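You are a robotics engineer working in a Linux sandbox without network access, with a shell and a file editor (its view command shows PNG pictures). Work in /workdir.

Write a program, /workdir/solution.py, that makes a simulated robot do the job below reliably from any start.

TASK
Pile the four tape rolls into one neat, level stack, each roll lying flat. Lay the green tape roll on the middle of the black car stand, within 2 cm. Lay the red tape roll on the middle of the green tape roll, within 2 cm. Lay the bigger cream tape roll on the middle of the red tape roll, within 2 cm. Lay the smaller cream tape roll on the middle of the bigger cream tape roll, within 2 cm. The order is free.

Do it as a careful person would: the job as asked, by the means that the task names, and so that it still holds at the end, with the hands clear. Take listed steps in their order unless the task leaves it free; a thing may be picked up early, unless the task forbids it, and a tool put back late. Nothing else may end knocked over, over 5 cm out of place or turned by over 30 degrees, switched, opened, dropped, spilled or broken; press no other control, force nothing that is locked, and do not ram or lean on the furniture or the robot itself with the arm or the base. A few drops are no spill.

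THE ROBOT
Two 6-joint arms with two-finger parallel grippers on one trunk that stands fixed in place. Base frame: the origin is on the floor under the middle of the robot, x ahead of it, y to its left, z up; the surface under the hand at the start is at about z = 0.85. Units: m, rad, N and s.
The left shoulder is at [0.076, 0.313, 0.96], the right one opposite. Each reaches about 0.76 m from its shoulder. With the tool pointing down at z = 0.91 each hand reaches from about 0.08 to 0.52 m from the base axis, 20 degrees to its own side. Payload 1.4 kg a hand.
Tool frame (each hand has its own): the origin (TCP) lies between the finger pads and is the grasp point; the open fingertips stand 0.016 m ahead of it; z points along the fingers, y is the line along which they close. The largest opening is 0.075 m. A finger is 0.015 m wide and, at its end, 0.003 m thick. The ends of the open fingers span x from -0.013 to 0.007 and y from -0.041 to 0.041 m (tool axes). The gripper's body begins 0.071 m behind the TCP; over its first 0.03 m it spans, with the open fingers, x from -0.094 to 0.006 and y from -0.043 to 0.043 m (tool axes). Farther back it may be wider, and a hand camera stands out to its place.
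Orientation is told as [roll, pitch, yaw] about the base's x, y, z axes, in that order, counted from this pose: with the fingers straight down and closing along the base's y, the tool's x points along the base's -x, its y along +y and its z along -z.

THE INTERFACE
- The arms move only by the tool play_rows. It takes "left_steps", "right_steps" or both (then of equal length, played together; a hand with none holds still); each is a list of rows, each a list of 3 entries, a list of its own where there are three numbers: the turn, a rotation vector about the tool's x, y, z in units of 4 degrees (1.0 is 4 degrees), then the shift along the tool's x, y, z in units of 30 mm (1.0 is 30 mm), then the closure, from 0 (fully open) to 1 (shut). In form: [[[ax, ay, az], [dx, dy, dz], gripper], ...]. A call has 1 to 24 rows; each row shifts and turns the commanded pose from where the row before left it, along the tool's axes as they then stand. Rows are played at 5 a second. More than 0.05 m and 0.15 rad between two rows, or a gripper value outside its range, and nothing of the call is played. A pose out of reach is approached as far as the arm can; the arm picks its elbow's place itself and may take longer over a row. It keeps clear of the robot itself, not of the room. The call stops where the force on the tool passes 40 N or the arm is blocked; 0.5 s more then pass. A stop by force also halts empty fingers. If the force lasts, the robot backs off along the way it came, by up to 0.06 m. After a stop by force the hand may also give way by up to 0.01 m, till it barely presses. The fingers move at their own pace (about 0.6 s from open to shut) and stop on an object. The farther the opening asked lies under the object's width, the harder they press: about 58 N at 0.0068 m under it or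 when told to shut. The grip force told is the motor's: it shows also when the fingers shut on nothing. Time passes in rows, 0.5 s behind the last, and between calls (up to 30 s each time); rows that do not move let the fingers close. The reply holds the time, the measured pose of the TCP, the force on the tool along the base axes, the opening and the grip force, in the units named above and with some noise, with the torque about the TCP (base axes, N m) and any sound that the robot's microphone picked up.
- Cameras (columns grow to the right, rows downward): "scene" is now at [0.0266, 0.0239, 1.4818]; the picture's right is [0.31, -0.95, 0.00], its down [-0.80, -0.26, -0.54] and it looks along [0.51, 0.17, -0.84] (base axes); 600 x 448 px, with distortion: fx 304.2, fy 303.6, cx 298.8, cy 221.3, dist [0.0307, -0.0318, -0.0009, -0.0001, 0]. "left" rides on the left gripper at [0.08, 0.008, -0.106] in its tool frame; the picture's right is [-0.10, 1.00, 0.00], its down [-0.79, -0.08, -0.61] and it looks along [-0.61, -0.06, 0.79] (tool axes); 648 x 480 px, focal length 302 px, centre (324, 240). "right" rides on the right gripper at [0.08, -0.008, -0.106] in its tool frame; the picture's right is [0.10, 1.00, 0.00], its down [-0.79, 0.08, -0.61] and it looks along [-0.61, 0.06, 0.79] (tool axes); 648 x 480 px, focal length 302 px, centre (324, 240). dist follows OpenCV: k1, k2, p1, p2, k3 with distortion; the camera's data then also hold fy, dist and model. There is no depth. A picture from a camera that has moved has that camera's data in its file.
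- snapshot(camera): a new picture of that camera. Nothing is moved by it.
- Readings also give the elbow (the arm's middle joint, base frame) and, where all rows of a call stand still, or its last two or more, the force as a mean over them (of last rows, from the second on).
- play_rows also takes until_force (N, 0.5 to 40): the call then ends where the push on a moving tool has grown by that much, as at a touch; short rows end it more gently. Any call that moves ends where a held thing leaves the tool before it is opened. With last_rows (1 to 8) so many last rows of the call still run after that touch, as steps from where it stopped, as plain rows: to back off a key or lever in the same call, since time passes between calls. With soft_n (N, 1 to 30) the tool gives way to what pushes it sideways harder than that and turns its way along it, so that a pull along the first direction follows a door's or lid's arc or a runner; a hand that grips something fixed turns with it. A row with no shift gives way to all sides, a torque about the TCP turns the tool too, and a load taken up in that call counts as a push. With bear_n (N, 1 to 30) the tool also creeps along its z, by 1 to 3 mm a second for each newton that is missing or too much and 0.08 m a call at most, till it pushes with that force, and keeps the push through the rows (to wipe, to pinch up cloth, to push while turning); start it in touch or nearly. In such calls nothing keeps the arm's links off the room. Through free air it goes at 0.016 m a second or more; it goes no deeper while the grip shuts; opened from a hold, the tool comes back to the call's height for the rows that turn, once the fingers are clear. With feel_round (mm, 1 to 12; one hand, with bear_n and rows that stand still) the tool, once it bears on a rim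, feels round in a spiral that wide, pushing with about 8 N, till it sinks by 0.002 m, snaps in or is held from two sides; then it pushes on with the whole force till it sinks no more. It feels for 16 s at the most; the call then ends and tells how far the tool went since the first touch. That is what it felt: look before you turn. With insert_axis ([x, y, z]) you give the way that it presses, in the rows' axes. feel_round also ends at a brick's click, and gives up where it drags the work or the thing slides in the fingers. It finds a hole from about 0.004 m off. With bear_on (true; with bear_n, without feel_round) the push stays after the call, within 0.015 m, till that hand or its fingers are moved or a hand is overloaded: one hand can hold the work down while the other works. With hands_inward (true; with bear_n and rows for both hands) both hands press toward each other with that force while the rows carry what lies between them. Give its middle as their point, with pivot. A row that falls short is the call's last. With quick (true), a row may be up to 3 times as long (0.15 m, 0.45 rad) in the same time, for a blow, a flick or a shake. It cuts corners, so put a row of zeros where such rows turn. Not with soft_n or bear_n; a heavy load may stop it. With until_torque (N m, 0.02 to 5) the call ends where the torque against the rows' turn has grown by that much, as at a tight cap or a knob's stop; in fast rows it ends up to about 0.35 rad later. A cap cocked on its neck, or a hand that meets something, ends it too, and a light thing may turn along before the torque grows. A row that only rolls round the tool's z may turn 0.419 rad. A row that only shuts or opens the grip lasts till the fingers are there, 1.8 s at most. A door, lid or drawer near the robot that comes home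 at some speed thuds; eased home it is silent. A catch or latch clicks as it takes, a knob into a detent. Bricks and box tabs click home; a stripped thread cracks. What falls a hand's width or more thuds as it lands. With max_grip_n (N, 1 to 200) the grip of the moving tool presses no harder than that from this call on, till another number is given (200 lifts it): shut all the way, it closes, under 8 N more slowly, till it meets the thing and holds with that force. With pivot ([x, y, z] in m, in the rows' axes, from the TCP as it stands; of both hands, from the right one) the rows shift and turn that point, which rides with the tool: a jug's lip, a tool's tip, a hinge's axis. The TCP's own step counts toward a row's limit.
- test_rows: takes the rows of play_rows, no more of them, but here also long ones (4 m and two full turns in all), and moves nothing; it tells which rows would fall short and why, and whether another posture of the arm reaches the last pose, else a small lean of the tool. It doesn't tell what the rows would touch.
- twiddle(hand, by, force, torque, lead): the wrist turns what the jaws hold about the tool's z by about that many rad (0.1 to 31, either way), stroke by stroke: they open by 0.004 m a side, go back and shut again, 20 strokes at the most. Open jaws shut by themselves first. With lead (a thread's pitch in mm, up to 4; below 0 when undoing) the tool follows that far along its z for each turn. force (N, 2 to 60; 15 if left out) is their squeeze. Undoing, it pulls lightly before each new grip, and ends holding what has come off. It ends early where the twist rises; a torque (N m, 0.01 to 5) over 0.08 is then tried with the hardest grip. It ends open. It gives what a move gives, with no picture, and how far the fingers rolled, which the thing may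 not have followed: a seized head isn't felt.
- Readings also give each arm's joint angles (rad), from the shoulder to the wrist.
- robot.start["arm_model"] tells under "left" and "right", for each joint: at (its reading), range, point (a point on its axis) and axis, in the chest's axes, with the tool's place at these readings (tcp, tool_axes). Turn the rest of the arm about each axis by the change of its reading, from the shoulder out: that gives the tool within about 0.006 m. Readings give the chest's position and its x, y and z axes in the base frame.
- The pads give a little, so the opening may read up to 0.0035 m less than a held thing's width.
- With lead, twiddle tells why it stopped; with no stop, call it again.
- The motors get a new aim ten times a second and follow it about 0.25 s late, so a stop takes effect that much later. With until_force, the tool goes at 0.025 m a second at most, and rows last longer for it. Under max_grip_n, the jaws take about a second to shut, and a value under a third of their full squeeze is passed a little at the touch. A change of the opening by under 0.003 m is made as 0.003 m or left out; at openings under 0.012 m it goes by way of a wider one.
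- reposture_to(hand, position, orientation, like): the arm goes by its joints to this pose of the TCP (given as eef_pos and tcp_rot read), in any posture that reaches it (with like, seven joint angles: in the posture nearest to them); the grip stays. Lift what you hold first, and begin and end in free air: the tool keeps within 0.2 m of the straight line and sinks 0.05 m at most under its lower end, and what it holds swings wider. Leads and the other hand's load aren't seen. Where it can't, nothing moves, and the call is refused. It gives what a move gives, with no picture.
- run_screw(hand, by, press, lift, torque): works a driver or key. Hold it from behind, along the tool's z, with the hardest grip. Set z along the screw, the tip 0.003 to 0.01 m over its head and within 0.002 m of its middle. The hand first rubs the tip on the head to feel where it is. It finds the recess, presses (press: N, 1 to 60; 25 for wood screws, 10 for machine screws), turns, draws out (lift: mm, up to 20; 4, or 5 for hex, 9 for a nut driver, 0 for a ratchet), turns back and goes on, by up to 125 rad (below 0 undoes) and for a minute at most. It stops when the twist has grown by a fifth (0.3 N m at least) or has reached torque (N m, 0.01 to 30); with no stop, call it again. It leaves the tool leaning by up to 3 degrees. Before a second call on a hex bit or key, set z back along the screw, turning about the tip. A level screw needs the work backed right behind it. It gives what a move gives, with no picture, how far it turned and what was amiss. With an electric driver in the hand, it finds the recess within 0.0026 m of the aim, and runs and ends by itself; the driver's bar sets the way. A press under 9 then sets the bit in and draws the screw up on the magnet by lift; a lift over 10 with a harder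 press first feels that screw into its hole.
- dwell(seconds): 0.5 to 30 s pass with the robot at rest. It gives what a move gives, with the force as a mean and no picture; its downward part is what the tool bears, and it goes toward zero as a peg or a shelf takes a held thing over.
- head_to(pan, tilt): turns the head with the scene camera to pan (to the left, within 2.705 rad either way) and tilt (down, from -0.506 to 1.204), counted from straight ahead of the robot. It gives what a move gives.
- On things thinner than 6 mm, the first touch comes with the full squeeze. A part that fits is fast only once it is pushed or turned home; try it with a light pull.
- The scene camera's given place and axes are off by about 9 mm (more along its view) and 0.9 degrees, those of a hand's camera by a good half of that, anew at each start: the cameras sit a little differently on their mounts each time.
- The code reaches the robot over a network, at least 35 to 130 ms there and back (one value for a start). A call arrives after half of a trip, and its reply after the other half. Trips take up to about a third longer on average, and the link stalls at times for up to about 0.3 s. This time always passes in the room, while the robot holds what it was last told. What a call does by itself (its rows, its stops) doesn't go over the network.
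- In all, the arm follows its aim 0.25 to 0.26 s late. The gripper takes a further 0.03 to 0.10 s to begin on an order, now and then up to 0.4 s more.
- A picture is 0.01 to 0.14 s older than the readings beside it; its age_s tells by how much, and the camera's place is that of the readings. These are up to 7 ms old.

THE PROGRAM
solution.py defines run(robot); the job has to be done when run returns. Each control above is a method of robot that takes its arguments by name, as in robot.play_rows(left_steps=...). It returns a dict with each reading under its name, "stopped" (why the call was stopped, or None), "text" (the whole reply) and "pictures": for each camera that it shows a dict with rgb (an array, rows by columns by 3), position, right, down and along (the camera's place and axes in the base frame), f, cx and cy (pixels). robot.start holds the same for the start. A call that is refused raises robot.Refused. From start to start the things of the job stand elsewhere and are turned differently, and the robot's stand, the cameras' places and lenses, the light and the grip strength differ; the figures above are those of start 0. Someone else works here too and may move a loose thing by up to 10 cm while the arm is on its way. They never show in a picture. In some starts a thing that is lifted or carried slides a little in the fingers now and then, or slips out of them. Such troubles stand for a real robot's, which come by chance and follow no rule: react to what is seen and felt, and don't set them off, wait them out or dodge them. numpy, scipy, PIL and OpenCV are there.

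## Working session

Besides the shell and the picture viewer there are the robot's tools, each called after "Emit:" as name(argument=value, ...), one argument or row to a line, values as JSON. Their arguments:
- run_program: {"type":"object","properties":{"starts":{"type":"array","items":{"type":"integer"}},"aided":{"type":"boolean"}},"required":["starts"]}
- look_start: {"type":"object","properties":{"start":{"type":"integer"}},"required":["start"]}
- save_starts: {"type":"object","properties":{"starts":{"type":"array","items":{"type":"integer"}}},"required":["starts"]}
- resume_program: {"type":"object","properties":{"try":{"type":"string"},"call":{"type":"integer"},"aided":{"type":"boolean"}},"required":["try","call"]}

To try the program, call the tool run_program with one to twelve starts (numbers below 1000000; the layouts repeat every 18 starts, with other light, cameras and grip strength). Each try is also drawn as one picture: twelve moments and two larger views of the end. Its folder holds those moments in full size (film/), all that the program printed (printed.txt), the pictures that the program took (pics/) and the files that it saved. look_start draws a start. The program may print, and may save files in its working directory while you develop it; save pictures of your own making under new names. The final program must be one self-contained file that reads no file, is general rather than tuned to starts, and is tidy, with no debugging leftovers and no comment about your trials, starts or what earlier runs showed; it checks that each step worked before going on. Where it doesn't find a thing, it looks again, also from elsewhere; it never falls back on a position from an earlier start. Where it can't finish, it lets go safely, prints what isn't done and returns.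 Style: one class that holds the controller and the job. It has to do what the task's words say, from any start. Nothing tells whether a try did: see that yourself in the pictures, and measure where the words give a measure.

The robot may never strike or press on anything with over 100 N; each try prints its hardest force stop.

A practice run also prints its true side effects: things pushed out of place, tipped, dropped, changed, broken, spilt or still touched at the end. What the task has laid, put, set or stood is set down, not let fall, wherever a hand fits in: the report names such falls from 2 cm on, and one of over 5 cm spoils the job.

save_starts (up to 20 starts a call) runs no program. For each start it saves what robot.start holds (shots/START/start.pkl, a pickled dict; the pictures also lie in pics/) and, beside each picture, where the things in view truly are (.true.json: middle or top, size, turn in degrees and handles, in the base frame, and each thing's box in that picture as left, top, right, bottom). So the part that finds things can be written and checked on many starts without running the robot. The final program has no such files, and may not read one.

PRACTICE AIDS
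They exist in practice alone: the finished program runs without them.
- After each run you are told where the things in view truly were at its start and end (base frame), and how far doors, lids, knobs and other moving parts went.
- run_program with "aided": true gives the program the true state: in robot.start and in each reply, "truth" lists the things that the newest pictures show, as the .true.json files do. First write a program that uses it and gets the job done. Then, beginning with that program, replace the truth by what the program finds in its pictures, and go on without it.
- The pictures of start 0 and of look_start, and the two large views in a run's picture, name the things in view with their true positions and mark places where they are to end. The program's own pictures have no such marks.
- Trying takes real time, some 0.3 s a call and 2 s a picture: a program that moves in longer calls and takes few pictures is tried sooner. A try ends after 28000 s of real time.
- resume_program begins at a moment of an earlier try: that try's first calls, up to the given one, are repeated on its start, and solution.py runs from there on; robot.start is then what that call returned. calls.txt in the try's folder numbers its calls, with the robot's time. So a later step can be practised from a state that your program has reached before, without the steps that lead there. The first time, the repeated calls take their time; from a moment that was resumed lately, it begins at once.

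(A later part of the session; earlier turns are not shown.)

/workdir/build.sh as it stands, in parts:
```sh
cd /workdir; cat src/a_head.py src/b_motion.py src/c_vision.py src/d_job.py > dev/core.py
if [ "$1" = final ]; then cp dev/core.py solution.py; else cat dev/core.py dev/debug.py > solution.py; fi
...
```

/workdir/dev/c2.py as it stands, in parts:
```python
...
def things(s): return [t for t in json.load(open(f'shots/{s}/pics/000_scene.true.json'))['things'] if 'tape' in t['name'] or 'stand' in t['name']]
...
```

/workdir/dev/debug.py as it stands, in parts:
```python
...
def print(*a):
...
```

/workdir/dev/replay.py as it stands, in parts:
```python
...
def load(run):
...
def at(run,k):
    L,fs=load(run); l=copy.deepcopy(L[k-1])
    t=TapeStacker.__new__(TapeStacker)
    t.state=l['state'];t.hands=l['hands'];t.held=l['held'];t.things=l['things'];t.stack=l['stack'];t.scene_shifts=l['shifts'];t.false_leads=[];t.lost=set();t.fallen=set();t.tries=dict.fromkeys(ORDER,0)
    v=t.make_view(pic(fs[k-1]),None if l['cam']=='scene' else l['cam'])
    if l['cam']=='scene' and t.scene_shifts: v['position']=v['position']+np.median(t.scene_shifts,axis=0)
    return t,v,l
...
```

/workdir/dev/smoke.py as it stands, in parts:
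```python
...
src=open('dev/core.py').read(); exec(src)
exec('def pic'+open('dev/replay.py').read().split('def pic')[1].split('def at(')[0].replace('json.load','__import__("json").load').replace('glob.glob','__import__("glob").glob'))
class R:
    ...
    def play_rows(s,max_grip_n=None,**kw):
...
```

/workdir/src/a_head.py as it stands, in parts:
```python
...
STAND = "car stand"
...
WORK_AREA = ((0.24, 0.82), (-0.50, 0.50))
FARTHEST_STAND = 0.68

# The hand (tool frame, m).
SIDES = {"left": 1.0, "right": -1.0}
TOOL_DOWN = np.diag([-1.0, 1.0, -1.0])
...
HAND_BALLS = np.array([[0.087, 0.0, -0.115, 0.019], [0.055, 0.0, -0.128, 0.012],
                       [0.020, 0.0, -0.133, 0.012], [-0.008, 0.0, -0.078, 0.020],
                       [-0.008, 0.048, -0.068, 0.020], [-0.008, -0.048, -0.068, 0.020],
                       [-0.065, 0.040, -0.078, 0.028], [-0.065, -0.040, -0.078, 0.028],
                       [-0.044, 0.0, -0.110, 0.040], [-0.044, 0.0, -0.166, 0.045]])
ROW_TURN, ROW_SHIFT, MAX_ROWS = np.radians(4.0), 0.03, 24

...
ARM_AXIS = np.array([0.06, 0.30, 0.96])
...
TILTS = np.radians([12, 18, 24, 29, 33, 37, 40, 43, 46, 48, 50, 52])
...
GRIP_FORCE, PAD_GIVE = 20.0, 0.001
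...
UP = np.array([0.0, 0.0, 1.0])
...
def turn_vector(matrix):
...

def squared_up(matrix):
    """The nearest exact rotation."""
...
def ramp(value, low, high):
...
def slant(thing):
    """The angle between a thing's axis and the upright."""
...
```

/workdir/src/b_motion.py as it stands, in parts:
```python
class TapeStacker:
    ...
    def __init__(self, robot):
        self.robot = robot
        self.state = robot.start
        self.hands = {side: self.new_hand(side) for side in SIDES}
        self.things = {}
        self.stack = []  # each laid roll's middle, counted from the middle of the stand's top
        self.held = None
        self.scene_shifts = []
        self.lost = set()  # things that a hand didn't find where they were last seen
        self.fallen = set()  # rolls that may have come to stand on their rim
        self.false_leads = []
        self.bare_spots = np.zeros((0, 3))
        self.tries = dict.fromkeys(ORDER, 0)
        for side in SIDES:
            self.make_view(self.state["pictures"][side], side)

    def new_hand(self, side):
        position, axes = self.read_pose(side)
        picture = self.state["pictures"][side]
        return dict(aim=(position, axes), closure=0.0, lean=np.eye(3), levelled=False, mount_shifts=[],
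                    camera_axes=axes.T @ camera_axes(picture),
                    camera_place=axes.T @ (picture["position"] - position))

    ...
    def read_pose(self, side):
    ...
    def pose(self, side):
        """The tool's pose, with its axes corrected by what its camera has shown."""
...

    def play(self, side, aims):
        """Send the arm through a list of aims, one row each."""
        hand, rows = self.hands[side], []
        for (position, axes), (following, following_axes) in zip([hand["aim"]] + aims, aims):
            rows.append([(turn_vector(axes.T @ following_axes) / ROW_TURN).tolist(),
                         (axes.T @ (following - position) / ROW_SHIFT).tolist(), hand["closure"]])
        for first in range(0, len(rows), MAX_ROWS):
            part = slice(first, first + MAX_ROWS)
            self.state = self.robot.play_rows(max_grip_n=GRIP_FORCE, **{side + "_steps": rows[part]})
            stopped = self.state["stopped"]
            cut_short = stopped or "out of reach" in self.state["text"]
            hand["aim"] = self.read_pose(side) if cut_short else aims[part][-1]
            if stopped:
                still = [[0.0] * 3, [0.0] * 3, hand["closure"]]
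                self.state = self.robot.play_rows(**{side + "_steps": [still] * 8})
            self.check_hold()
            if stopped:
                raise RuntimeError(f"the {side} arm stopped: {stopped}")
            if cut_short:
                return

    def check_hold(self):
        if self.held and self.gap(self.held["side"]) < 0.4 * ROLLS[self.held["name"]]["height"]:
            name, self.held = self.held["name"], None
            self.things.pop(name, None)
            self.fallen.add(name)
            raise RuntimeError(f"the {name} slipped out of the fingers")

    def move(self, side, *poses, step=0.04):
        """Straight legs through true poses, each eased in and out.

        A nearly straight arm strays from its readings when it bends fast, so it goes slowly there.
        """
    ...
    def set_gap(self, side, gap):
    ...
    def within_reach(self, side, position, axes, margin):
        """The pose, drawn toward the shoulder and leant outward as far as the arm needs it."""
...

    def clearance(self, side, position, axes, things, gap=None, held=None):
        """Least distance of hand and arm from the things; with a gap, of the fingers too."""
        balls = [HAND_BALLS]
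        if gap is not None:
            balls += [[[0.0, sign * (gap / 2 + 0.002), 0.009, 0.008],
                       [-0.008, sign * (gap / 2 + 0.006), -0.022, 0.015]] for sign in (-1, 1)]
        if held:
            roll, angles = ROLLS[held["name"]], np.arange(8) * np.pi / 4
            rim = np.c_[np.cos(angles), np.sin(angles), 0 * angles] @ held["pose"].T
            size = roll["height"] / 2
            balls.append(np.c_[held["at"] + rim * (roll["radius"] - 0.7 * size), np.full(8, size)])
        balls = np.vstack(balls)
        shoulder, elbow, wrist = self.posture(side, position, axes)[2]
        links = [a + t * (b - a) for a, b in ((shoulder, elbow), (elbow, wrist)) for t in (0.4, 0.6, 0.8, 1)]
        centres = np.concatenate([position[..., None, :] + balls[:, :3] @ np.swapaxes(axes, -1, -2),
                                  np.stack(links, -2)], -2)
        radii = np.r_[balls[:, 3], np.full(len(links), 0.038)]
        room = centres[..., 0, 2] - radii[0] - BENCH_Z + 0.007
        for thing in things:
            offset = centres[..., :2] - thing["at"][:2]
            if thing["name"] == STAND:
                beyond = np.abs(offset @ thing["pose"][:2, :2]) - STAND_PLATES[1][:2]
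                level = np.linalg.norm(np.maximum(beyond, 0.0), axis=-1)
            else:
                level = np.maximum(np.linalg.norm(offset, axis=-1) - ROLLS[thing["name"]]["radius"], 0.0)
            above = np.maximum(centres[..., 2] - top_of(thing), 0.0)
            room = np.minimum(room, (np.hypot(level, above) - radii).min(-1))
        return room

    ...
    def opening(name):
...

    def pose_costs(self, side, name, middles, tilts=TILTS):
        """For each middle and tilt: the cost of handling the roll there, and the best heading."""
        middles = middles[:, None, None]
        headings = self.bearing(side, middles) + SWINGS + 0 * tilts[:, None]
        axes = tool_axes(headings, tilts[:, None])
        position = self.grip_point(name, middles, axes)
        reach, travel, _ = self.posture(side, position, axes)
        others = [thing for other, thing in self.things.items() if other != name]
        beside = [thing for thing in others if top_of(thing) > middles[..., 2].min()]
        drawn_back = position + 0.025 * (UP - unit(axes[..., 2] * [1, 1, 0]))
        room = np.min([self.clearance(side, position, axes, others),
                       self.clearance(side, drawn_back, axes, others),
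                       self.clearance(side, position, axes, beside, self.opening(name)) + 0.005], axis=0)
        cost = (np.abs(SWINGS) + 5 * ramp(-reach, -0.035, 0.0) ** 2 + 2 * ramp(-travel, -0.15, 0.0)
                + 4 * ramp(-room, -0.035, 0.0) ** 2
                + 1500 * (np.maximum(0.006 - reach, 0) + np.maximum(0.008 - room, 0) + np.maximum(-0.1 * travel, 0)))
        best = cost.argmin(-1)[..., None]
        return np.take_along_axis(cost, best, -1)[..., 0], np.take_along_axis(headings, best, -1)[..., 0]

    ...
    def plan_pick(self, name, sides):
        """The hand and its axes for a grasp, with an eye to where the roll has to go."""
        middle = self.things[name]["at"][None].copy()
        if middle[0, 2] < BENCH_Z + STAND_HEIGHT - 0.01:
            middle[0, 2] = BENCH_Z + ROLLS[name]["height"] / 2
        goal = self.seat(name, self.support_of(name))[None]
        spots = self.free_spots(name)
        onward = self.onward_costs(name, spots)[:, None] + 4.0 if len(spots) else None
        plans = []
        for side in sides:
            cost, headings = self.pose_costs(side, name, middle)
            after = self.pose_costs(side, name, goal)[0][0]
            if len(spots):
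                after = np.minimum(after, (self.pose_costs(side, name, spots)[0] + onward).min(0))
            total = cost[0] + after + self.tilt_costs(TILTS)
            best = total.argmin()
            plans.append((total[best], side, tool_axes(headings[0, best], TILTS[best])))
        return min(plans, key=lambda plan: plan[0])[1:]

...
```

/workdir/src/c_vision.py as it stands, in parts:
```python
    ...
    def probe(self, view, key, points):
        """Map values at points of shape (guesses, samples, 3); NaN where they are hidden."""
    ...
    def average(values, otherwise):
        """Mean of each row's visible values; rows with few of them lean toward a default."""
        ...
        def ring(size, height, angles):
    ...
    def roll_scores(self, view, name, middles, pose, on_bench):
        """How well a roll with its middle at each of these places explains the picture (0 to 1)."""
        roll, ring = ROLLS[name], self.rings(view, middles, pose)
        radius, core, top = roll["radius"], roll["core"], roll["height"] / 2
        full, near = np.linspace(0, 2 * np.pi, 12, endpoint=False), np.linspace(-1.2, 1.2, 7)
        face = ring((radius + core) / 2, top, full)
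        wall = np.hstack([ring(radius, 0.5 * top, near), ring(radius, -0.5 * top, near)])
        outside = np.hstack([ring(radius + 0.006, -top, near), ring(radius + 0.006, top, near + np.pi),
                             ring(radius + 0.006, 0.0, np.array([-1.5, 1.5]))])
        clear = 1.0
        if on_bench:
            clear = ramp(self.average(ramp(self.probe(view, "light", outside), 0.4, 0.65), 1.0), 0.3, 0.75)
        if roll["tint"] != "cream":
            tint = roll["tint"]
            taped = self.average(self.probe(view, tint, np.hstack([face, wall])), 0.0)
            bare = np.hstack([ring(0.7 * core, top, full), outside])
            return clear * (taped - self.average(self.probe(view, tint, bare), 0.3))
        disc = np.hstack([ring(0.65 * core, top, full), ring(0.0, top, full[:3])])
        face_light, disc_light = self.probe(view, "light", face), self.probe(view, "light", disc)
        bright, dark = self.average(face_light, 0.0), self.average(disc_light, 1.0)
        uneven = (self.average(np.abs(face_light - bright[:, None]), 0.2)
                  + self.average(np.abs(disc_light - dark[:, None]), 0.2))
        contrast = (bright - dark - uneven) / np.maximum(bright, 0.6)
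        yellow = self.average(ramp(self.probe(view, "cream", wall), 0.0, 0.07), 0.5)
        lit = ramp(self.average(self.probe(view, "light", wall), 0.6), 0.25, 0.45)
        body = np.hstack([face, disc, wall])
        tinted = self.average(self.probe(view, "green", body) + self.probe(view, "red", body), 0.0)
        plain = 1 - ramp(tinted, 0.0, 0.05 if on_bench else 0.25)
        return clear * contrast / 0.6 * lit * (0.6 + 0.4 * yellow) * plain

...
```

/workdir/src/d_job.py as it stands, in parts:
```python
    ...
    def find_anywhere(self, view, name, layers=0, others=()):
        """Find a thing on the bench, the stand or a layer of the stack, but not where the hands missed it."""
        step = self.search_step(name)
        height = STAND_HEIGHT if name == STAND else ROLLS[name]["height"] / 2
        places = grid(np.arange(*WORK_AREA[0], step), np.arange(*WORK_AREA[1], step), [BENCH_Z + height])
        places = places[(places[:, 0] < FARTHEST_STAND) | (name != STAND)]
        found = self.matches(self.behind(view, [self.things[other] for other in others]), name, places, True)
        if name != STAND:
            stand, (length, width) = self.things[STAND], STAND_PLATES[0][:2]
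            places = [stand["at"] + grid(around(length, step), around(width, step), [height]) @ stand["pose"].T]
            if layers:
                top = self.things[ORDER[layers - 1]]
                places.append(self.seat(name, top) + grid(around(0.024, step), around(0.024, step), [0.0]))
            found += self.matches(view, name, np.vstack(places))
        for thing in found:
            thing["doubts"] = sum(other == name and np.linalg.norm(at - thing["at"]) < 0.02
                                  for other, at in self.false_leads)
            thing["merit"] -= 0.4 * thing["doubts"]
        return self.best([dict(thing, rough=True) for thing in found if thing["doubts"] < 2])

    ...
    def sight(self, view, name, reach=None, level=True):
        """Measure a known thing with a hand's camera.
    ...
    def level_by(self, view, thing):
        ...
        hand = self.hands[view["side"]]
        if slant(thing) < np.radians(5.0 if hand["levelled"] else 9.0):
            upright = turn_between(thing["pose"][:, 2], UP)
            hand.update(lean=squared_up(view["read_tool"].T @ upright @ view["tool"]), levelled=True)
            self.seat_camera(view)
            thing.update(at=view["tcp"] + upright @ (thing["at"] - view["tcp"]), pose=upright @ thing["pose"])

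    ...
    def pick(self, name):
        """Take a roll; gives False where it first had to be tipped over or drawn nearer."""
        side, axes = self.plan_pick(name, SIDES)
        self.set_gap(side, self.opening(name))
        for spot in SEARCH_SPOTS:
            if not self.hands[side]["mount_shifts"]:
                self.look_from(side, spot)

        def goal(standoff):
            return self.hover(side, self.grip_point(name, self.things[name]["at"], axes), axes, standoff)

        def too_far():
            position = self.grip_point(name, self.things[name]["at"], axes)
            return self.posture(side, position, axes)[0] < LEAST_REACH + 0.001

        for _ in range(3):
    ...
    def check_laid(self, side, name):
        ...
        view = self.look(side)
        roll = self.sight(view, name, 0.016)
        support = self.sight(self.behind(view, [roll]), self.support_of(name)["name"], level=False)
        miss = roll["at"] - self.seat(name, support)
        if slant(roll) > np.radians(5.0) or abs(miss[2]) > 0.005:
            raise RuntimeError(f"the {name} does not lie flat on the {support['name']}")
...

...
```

View /tmp/h.png

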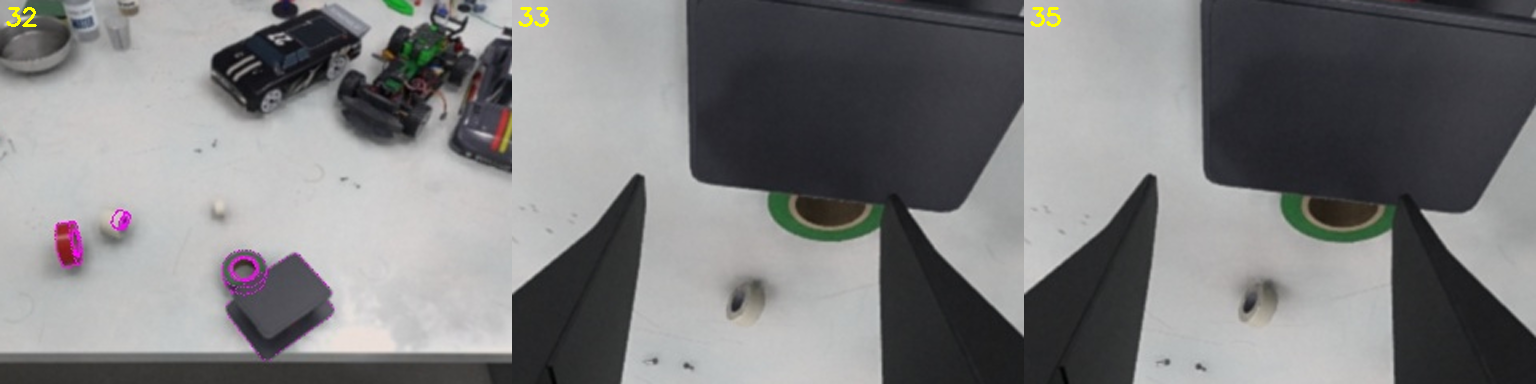

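```bash
cd /workdir && python3 - <<'E'
def sub(p,old,new,n=1):
    s=open(p).read(); assert s.count(old)==1,(p,old,s.count(old)); open(p,'w').write(s.replace(old,new))
A,B,C,D='src/a_head.py','src/b_motion.py','src/c_vision.py','src/d_job.py'
sub(A,'''ROW_TURN, ROW_SHIFT''','''SIGHT_BALLS = np.array([[0.060, 0.0, -0.078, 0.004], [0.045, 0.0, -0.056, 0.006], [0.030, 0.0, -0.035, 0.008]])
ROW_TURN, ROW_SHIFT''')
sub(A,'''SIGHT_BALLS =''','''# Balls along the camera's line of sight to the pads.
SIGHT_BALLS =''')
sub(A,'''FARTHEST_STAND = 0.68
''','''FARTHEST_STAND, FARTHEST_ROLL = 0.66, 0.72  # from the nearer arm's upright axis
''')
s=open(B).read()
a=s.index('    def play(self');b=s.index('    def check_hold(')
s=s[:a]+'''    def play(self, side, aims):
        """Send the arm through a list of aims, one row each."""
        hand, rows = self.hands[side], []
        for (position, axes), (following, following_axes) in zip([hand["aim"]] + aims, aims):
            rows.append([(turn_vector(axes.T @ following_axes) / ROW_TURN).tolist(),
                         (axes.T @ (following - position) / ROW_SHIFT).tolist(), hand["closure"]])
        for first in range(0, len(rows), MAX_ROWS):
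            part = slice(first, first + MAX_ROWS)
            self.state = self.robot.play_rows(max_grip_n=GRIP_FORCE, **{side + "_steps": rows[part]})
            hand["aim"], stopped = aims[part][-1], self.state["stopped"]
            if stopped:
                hand["aim"] = self.read_pose(side)
                self.state = self.robot.play_rows(**{side + "_steps": [[[0.0] * 3, [0.0] * 3, hand["closure"]]] * 8})
            self.check_hold()
            if stopped:
                raise RuntimeError(f"the {side} arm stopped ({stopped})")
            if "out of reach" in self.state["text"]:
                self.reset_aim(side)
                return

    def reset_aim(self, side):
        """A row that falls short leaves the arm's aim unknown, so give it a new one close by."""
        hand = self.hands[side]
        hand["aim"] = self.read_pose(side)
        position, axes = self.within_reach(side, hand["aim"][0] + 0.005 * UP, self.pose(side)[1], 0.012)
        axes = axes @ hand["lean"].T
        self.state = self.robot.reposture_to(
            hand=side, position=position.tolist(), like=list(self.state[side + "_joint angles"]),
            orientation=Rotation.from_matrix(axes @ TOOL_DOWN).as_euler("xyz").tolist())
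        hand["aim"] = position, axes

'''+s[b:]
open(B,'w').write(s)
sub(B,', levelled=False,',',')
sub(B,'''        self.false_leads = []
''','''        self.false_leads = []  # names and places where a hand found nothing
        self.failed_ways = []  # places and headings of grasps that came to nothing
''')
sub(B,'''    def clearance(self, side, position, axes, things, gap=None, held=None):
        """Least distance of hand and arm from the things; with a gap, of the fingers too."""
        balls = [HAND_BALLS]
''','''    def clearance(self, side, position, axes, things, gap=None, held=None):
        """Least distance of hand, arm and line of sight from the things; with a gap, of the fingers too."""
        balls = [HAND_BALLS, SIGHT_BALLS]
''')
sub(B,'''        best = cost.argmin(-1)[..., None]
''','''        for place, heading in self.failed_ways:
            near = np.linalg.norm((middles - place)[..., :2], axis=-1) < 0.025
            cost += 3 * near * ramp(np.cos(headings - heading), 0.8, 1.0)
        if axis is not None:
            cost += 6 * (axes[..., 1] @ axis) ** 2
        best = cost.argmin(-1)[..., None]
''')
sub(B,'''    def pose_costs(self, side, name, middles, tilts=TILTS):
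        """For each middle and tilt: the cost of handling the roll there, and the best heading."""
''','''    def pose_costs(self, side, name, middles, tilts=TILTS, axis=UP):
        """For each middle and tilt: the cost of handling the roll there, and the best heading.

        A roll on its rim is best met along its axis, where its face shows.
        """
''')
sub(B,'''        if axis is not None:
            cost += 6 * (axes[..., 1] @ axis) ** 2
''','')
sub(B,'''+ 4 * ramp(-room, -0.035, 0.0) ** 2
''','''+ 4 * ramp(-room, -0.035, 0.0) ** 2 + 6 * (axes[..., 1] @ axis) ** 2
''')
sub(B,'''            cost, headings = self.pose_costs(side, name, middle)
''','''            cost, headings = self.pose_costs(side, name, middle, axis=self.things[name]["pose"][:, 2])
''')
sub(C,'''            clear = ramp(self.average(ramp(self.probe(view, "light", outside), 0.4, 0.65), 1.0), 0.3, 0.75)
''','''            clear = np.prod([ramp(self.average(ramp(self.probe(view, "light", points), 0.4, 0.65), 1.0), 0.3, 0.7)
                             for points in (outside, ring(radius + 0.03, -top, 1.5 * near))], axis=0)
''')
sub(D,'''        places = places[(places[:, 0] < FARTHEST_STAND) | (name != STAND)]
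''','''        distances = np.linalg.norm(np.abs(places[:, :2]) - ARM_AXIS[:2], axis=1)
        places = places[distances < (FARTHEST_STAND if name == STAND else FARTHEST_ROLL)]
''')
sub(D,'''        if slant(thing) < np.radians(5.0 if hand["levelled"] else 9.0):
''','''        if slant(thing) < np.radians(9.0):
''')
sub(D,'''            hand.update(lean=squared_up(view["read_tool"].T @ upright @ view["tool"]), levelled=True)
''','''            hand["lean"] = squared_up(view["read_tool"].T @ upright @ view["tool"])
''')
sub(D,'''        roll = self.sight(view, name, 0.016)
''','''        roll = self.sight(view, name, 0.016, level=False)
''')
sub(D,'slant(roll) > np.radians(5.0)','slant(roll) > np.radians(7.0)')
sub(D,'''        side, axes = self.plan_pick(name, SIDES)
        self.set_gap(side, self.opening(name))
''','''        side, axes = self.plan_pick(name, SIDES)
        try:
            return self.grasp(side, name, axes)
        except RuntimeError:
            if name in self.things and not self.held:
                self.failed_ways.append((self.things[name]["at"], np.arctan2(axes[1, 2], axes[0, 2])))
            raise

    def grasp(self, side, name, axes):
        self.set_gap(side, self.opening(name))
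''')
sub('dev/replay.py',"t.lost=set();","t.lost=set();t.failed_ways=[];")
E
sh build.sh; python3 dev/smoke.py 14 | tail -2; python3 - <<'E'
import numpy as np,glob,json
d=[]
for f in glob.glob('/workdir/shots/*/pics/*scene*.true.json')+glob.glob('/workdir/shots/*/*scene*.true.json'):
    T=json.load(open(f)); T=T if isinstance(T,list) else T.get('things',T)
    for t in T:
        if 'stand' in t['name']: d.append(np.linalg.norm(np.abs(t['centre'][:2])-np.array([0.06,0.3])))
print(np.sort(d).round(3))
E
cat dev/t6.py
```

```text
Not done: laying the green roll, the red roll, the big cream roll, the small cream roll.
calls 94
[0.328 0.362 0.372 0.375 0.376 0.39  0.392 0.394 0.395 0.411 0.426 0.456
 0.467 0.489 0.491 0.492 0.508 0.509]
__name__='x'
exec(open('dev/t5.py').read().replace("exec(open('dev/replay.py').read())","exec(open('dev/replay.py').read().replace(\"open('dev/core.py').read()\",\"open('dev/core.py').read().replace('return 0.18 if','return 0.1 if').replace('len(found) < 4','len(found) < 10')\"))"))
def crop(t,v,x,h=16):
    if not x: return np.zeros((10*h,10*h,3),np.uint8)
    im=np.clip(v['image'][...,::-1]*190,0,255).astype(np.uint8);c=np.clip(t.project(v,x['at']).astype(int),h,np.array(im.shape[1::-1])-h)
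    return cv2.resize(im[c[1]-h:c[1]+h,c[0]-h:c[0]+h],None,fx=5,fy=5,interpolation=cv2.INTER_CUBIC)
cur=None;line='';ims=[];name=ORDER[int(sys.argv[1])]
for run,k,tr in scenes(['005','006','011'],46):
    if tr[name][2]>0.87: continue
    t,v,l=at(run,k)
    st=t.find_anywhere(v,STAND);t.things[STAND]=st;oth=[st]+t.stacked_on(st)
    for n in ORDER[len(t.stack):ORDER.index(name)]:
        x=t.find_near(v,n,tr[n],0.025)
        if x: oth.append(x)
    v2=t.behind(v,oth)
    places=grid(np.arange(*WORK_AREA[0],0.002),np.arange(*WORK_AREA[1],0.002),[BENCH_Z+ROLLS[name]['height']/2])
    f=t.matches(v2,name,places,True)
    g=t.best([x for x in f if apart(x['at'],tr[name])<0.03]);b=t.best([x for x in f if apart(x['at'],tr[name])>=0.03])
    if run!=cur:
        print(line);line=run[4:]+':';cur=run
        ims.append(np.hstack([crop(t,v,x) for x in (g,b)]))
    line+=' '+(f"{g['score']*100:.0f}/{g['support']*100:.0f}" if g else 'NONE#%d'%k)+(f"({b['at'][0]:.2f},{b['at'][1]:.2f} {b['score']*100:.0f}/{b['support']*100:.0f})" if b else '')
print(line);sheet(ims,4)
```

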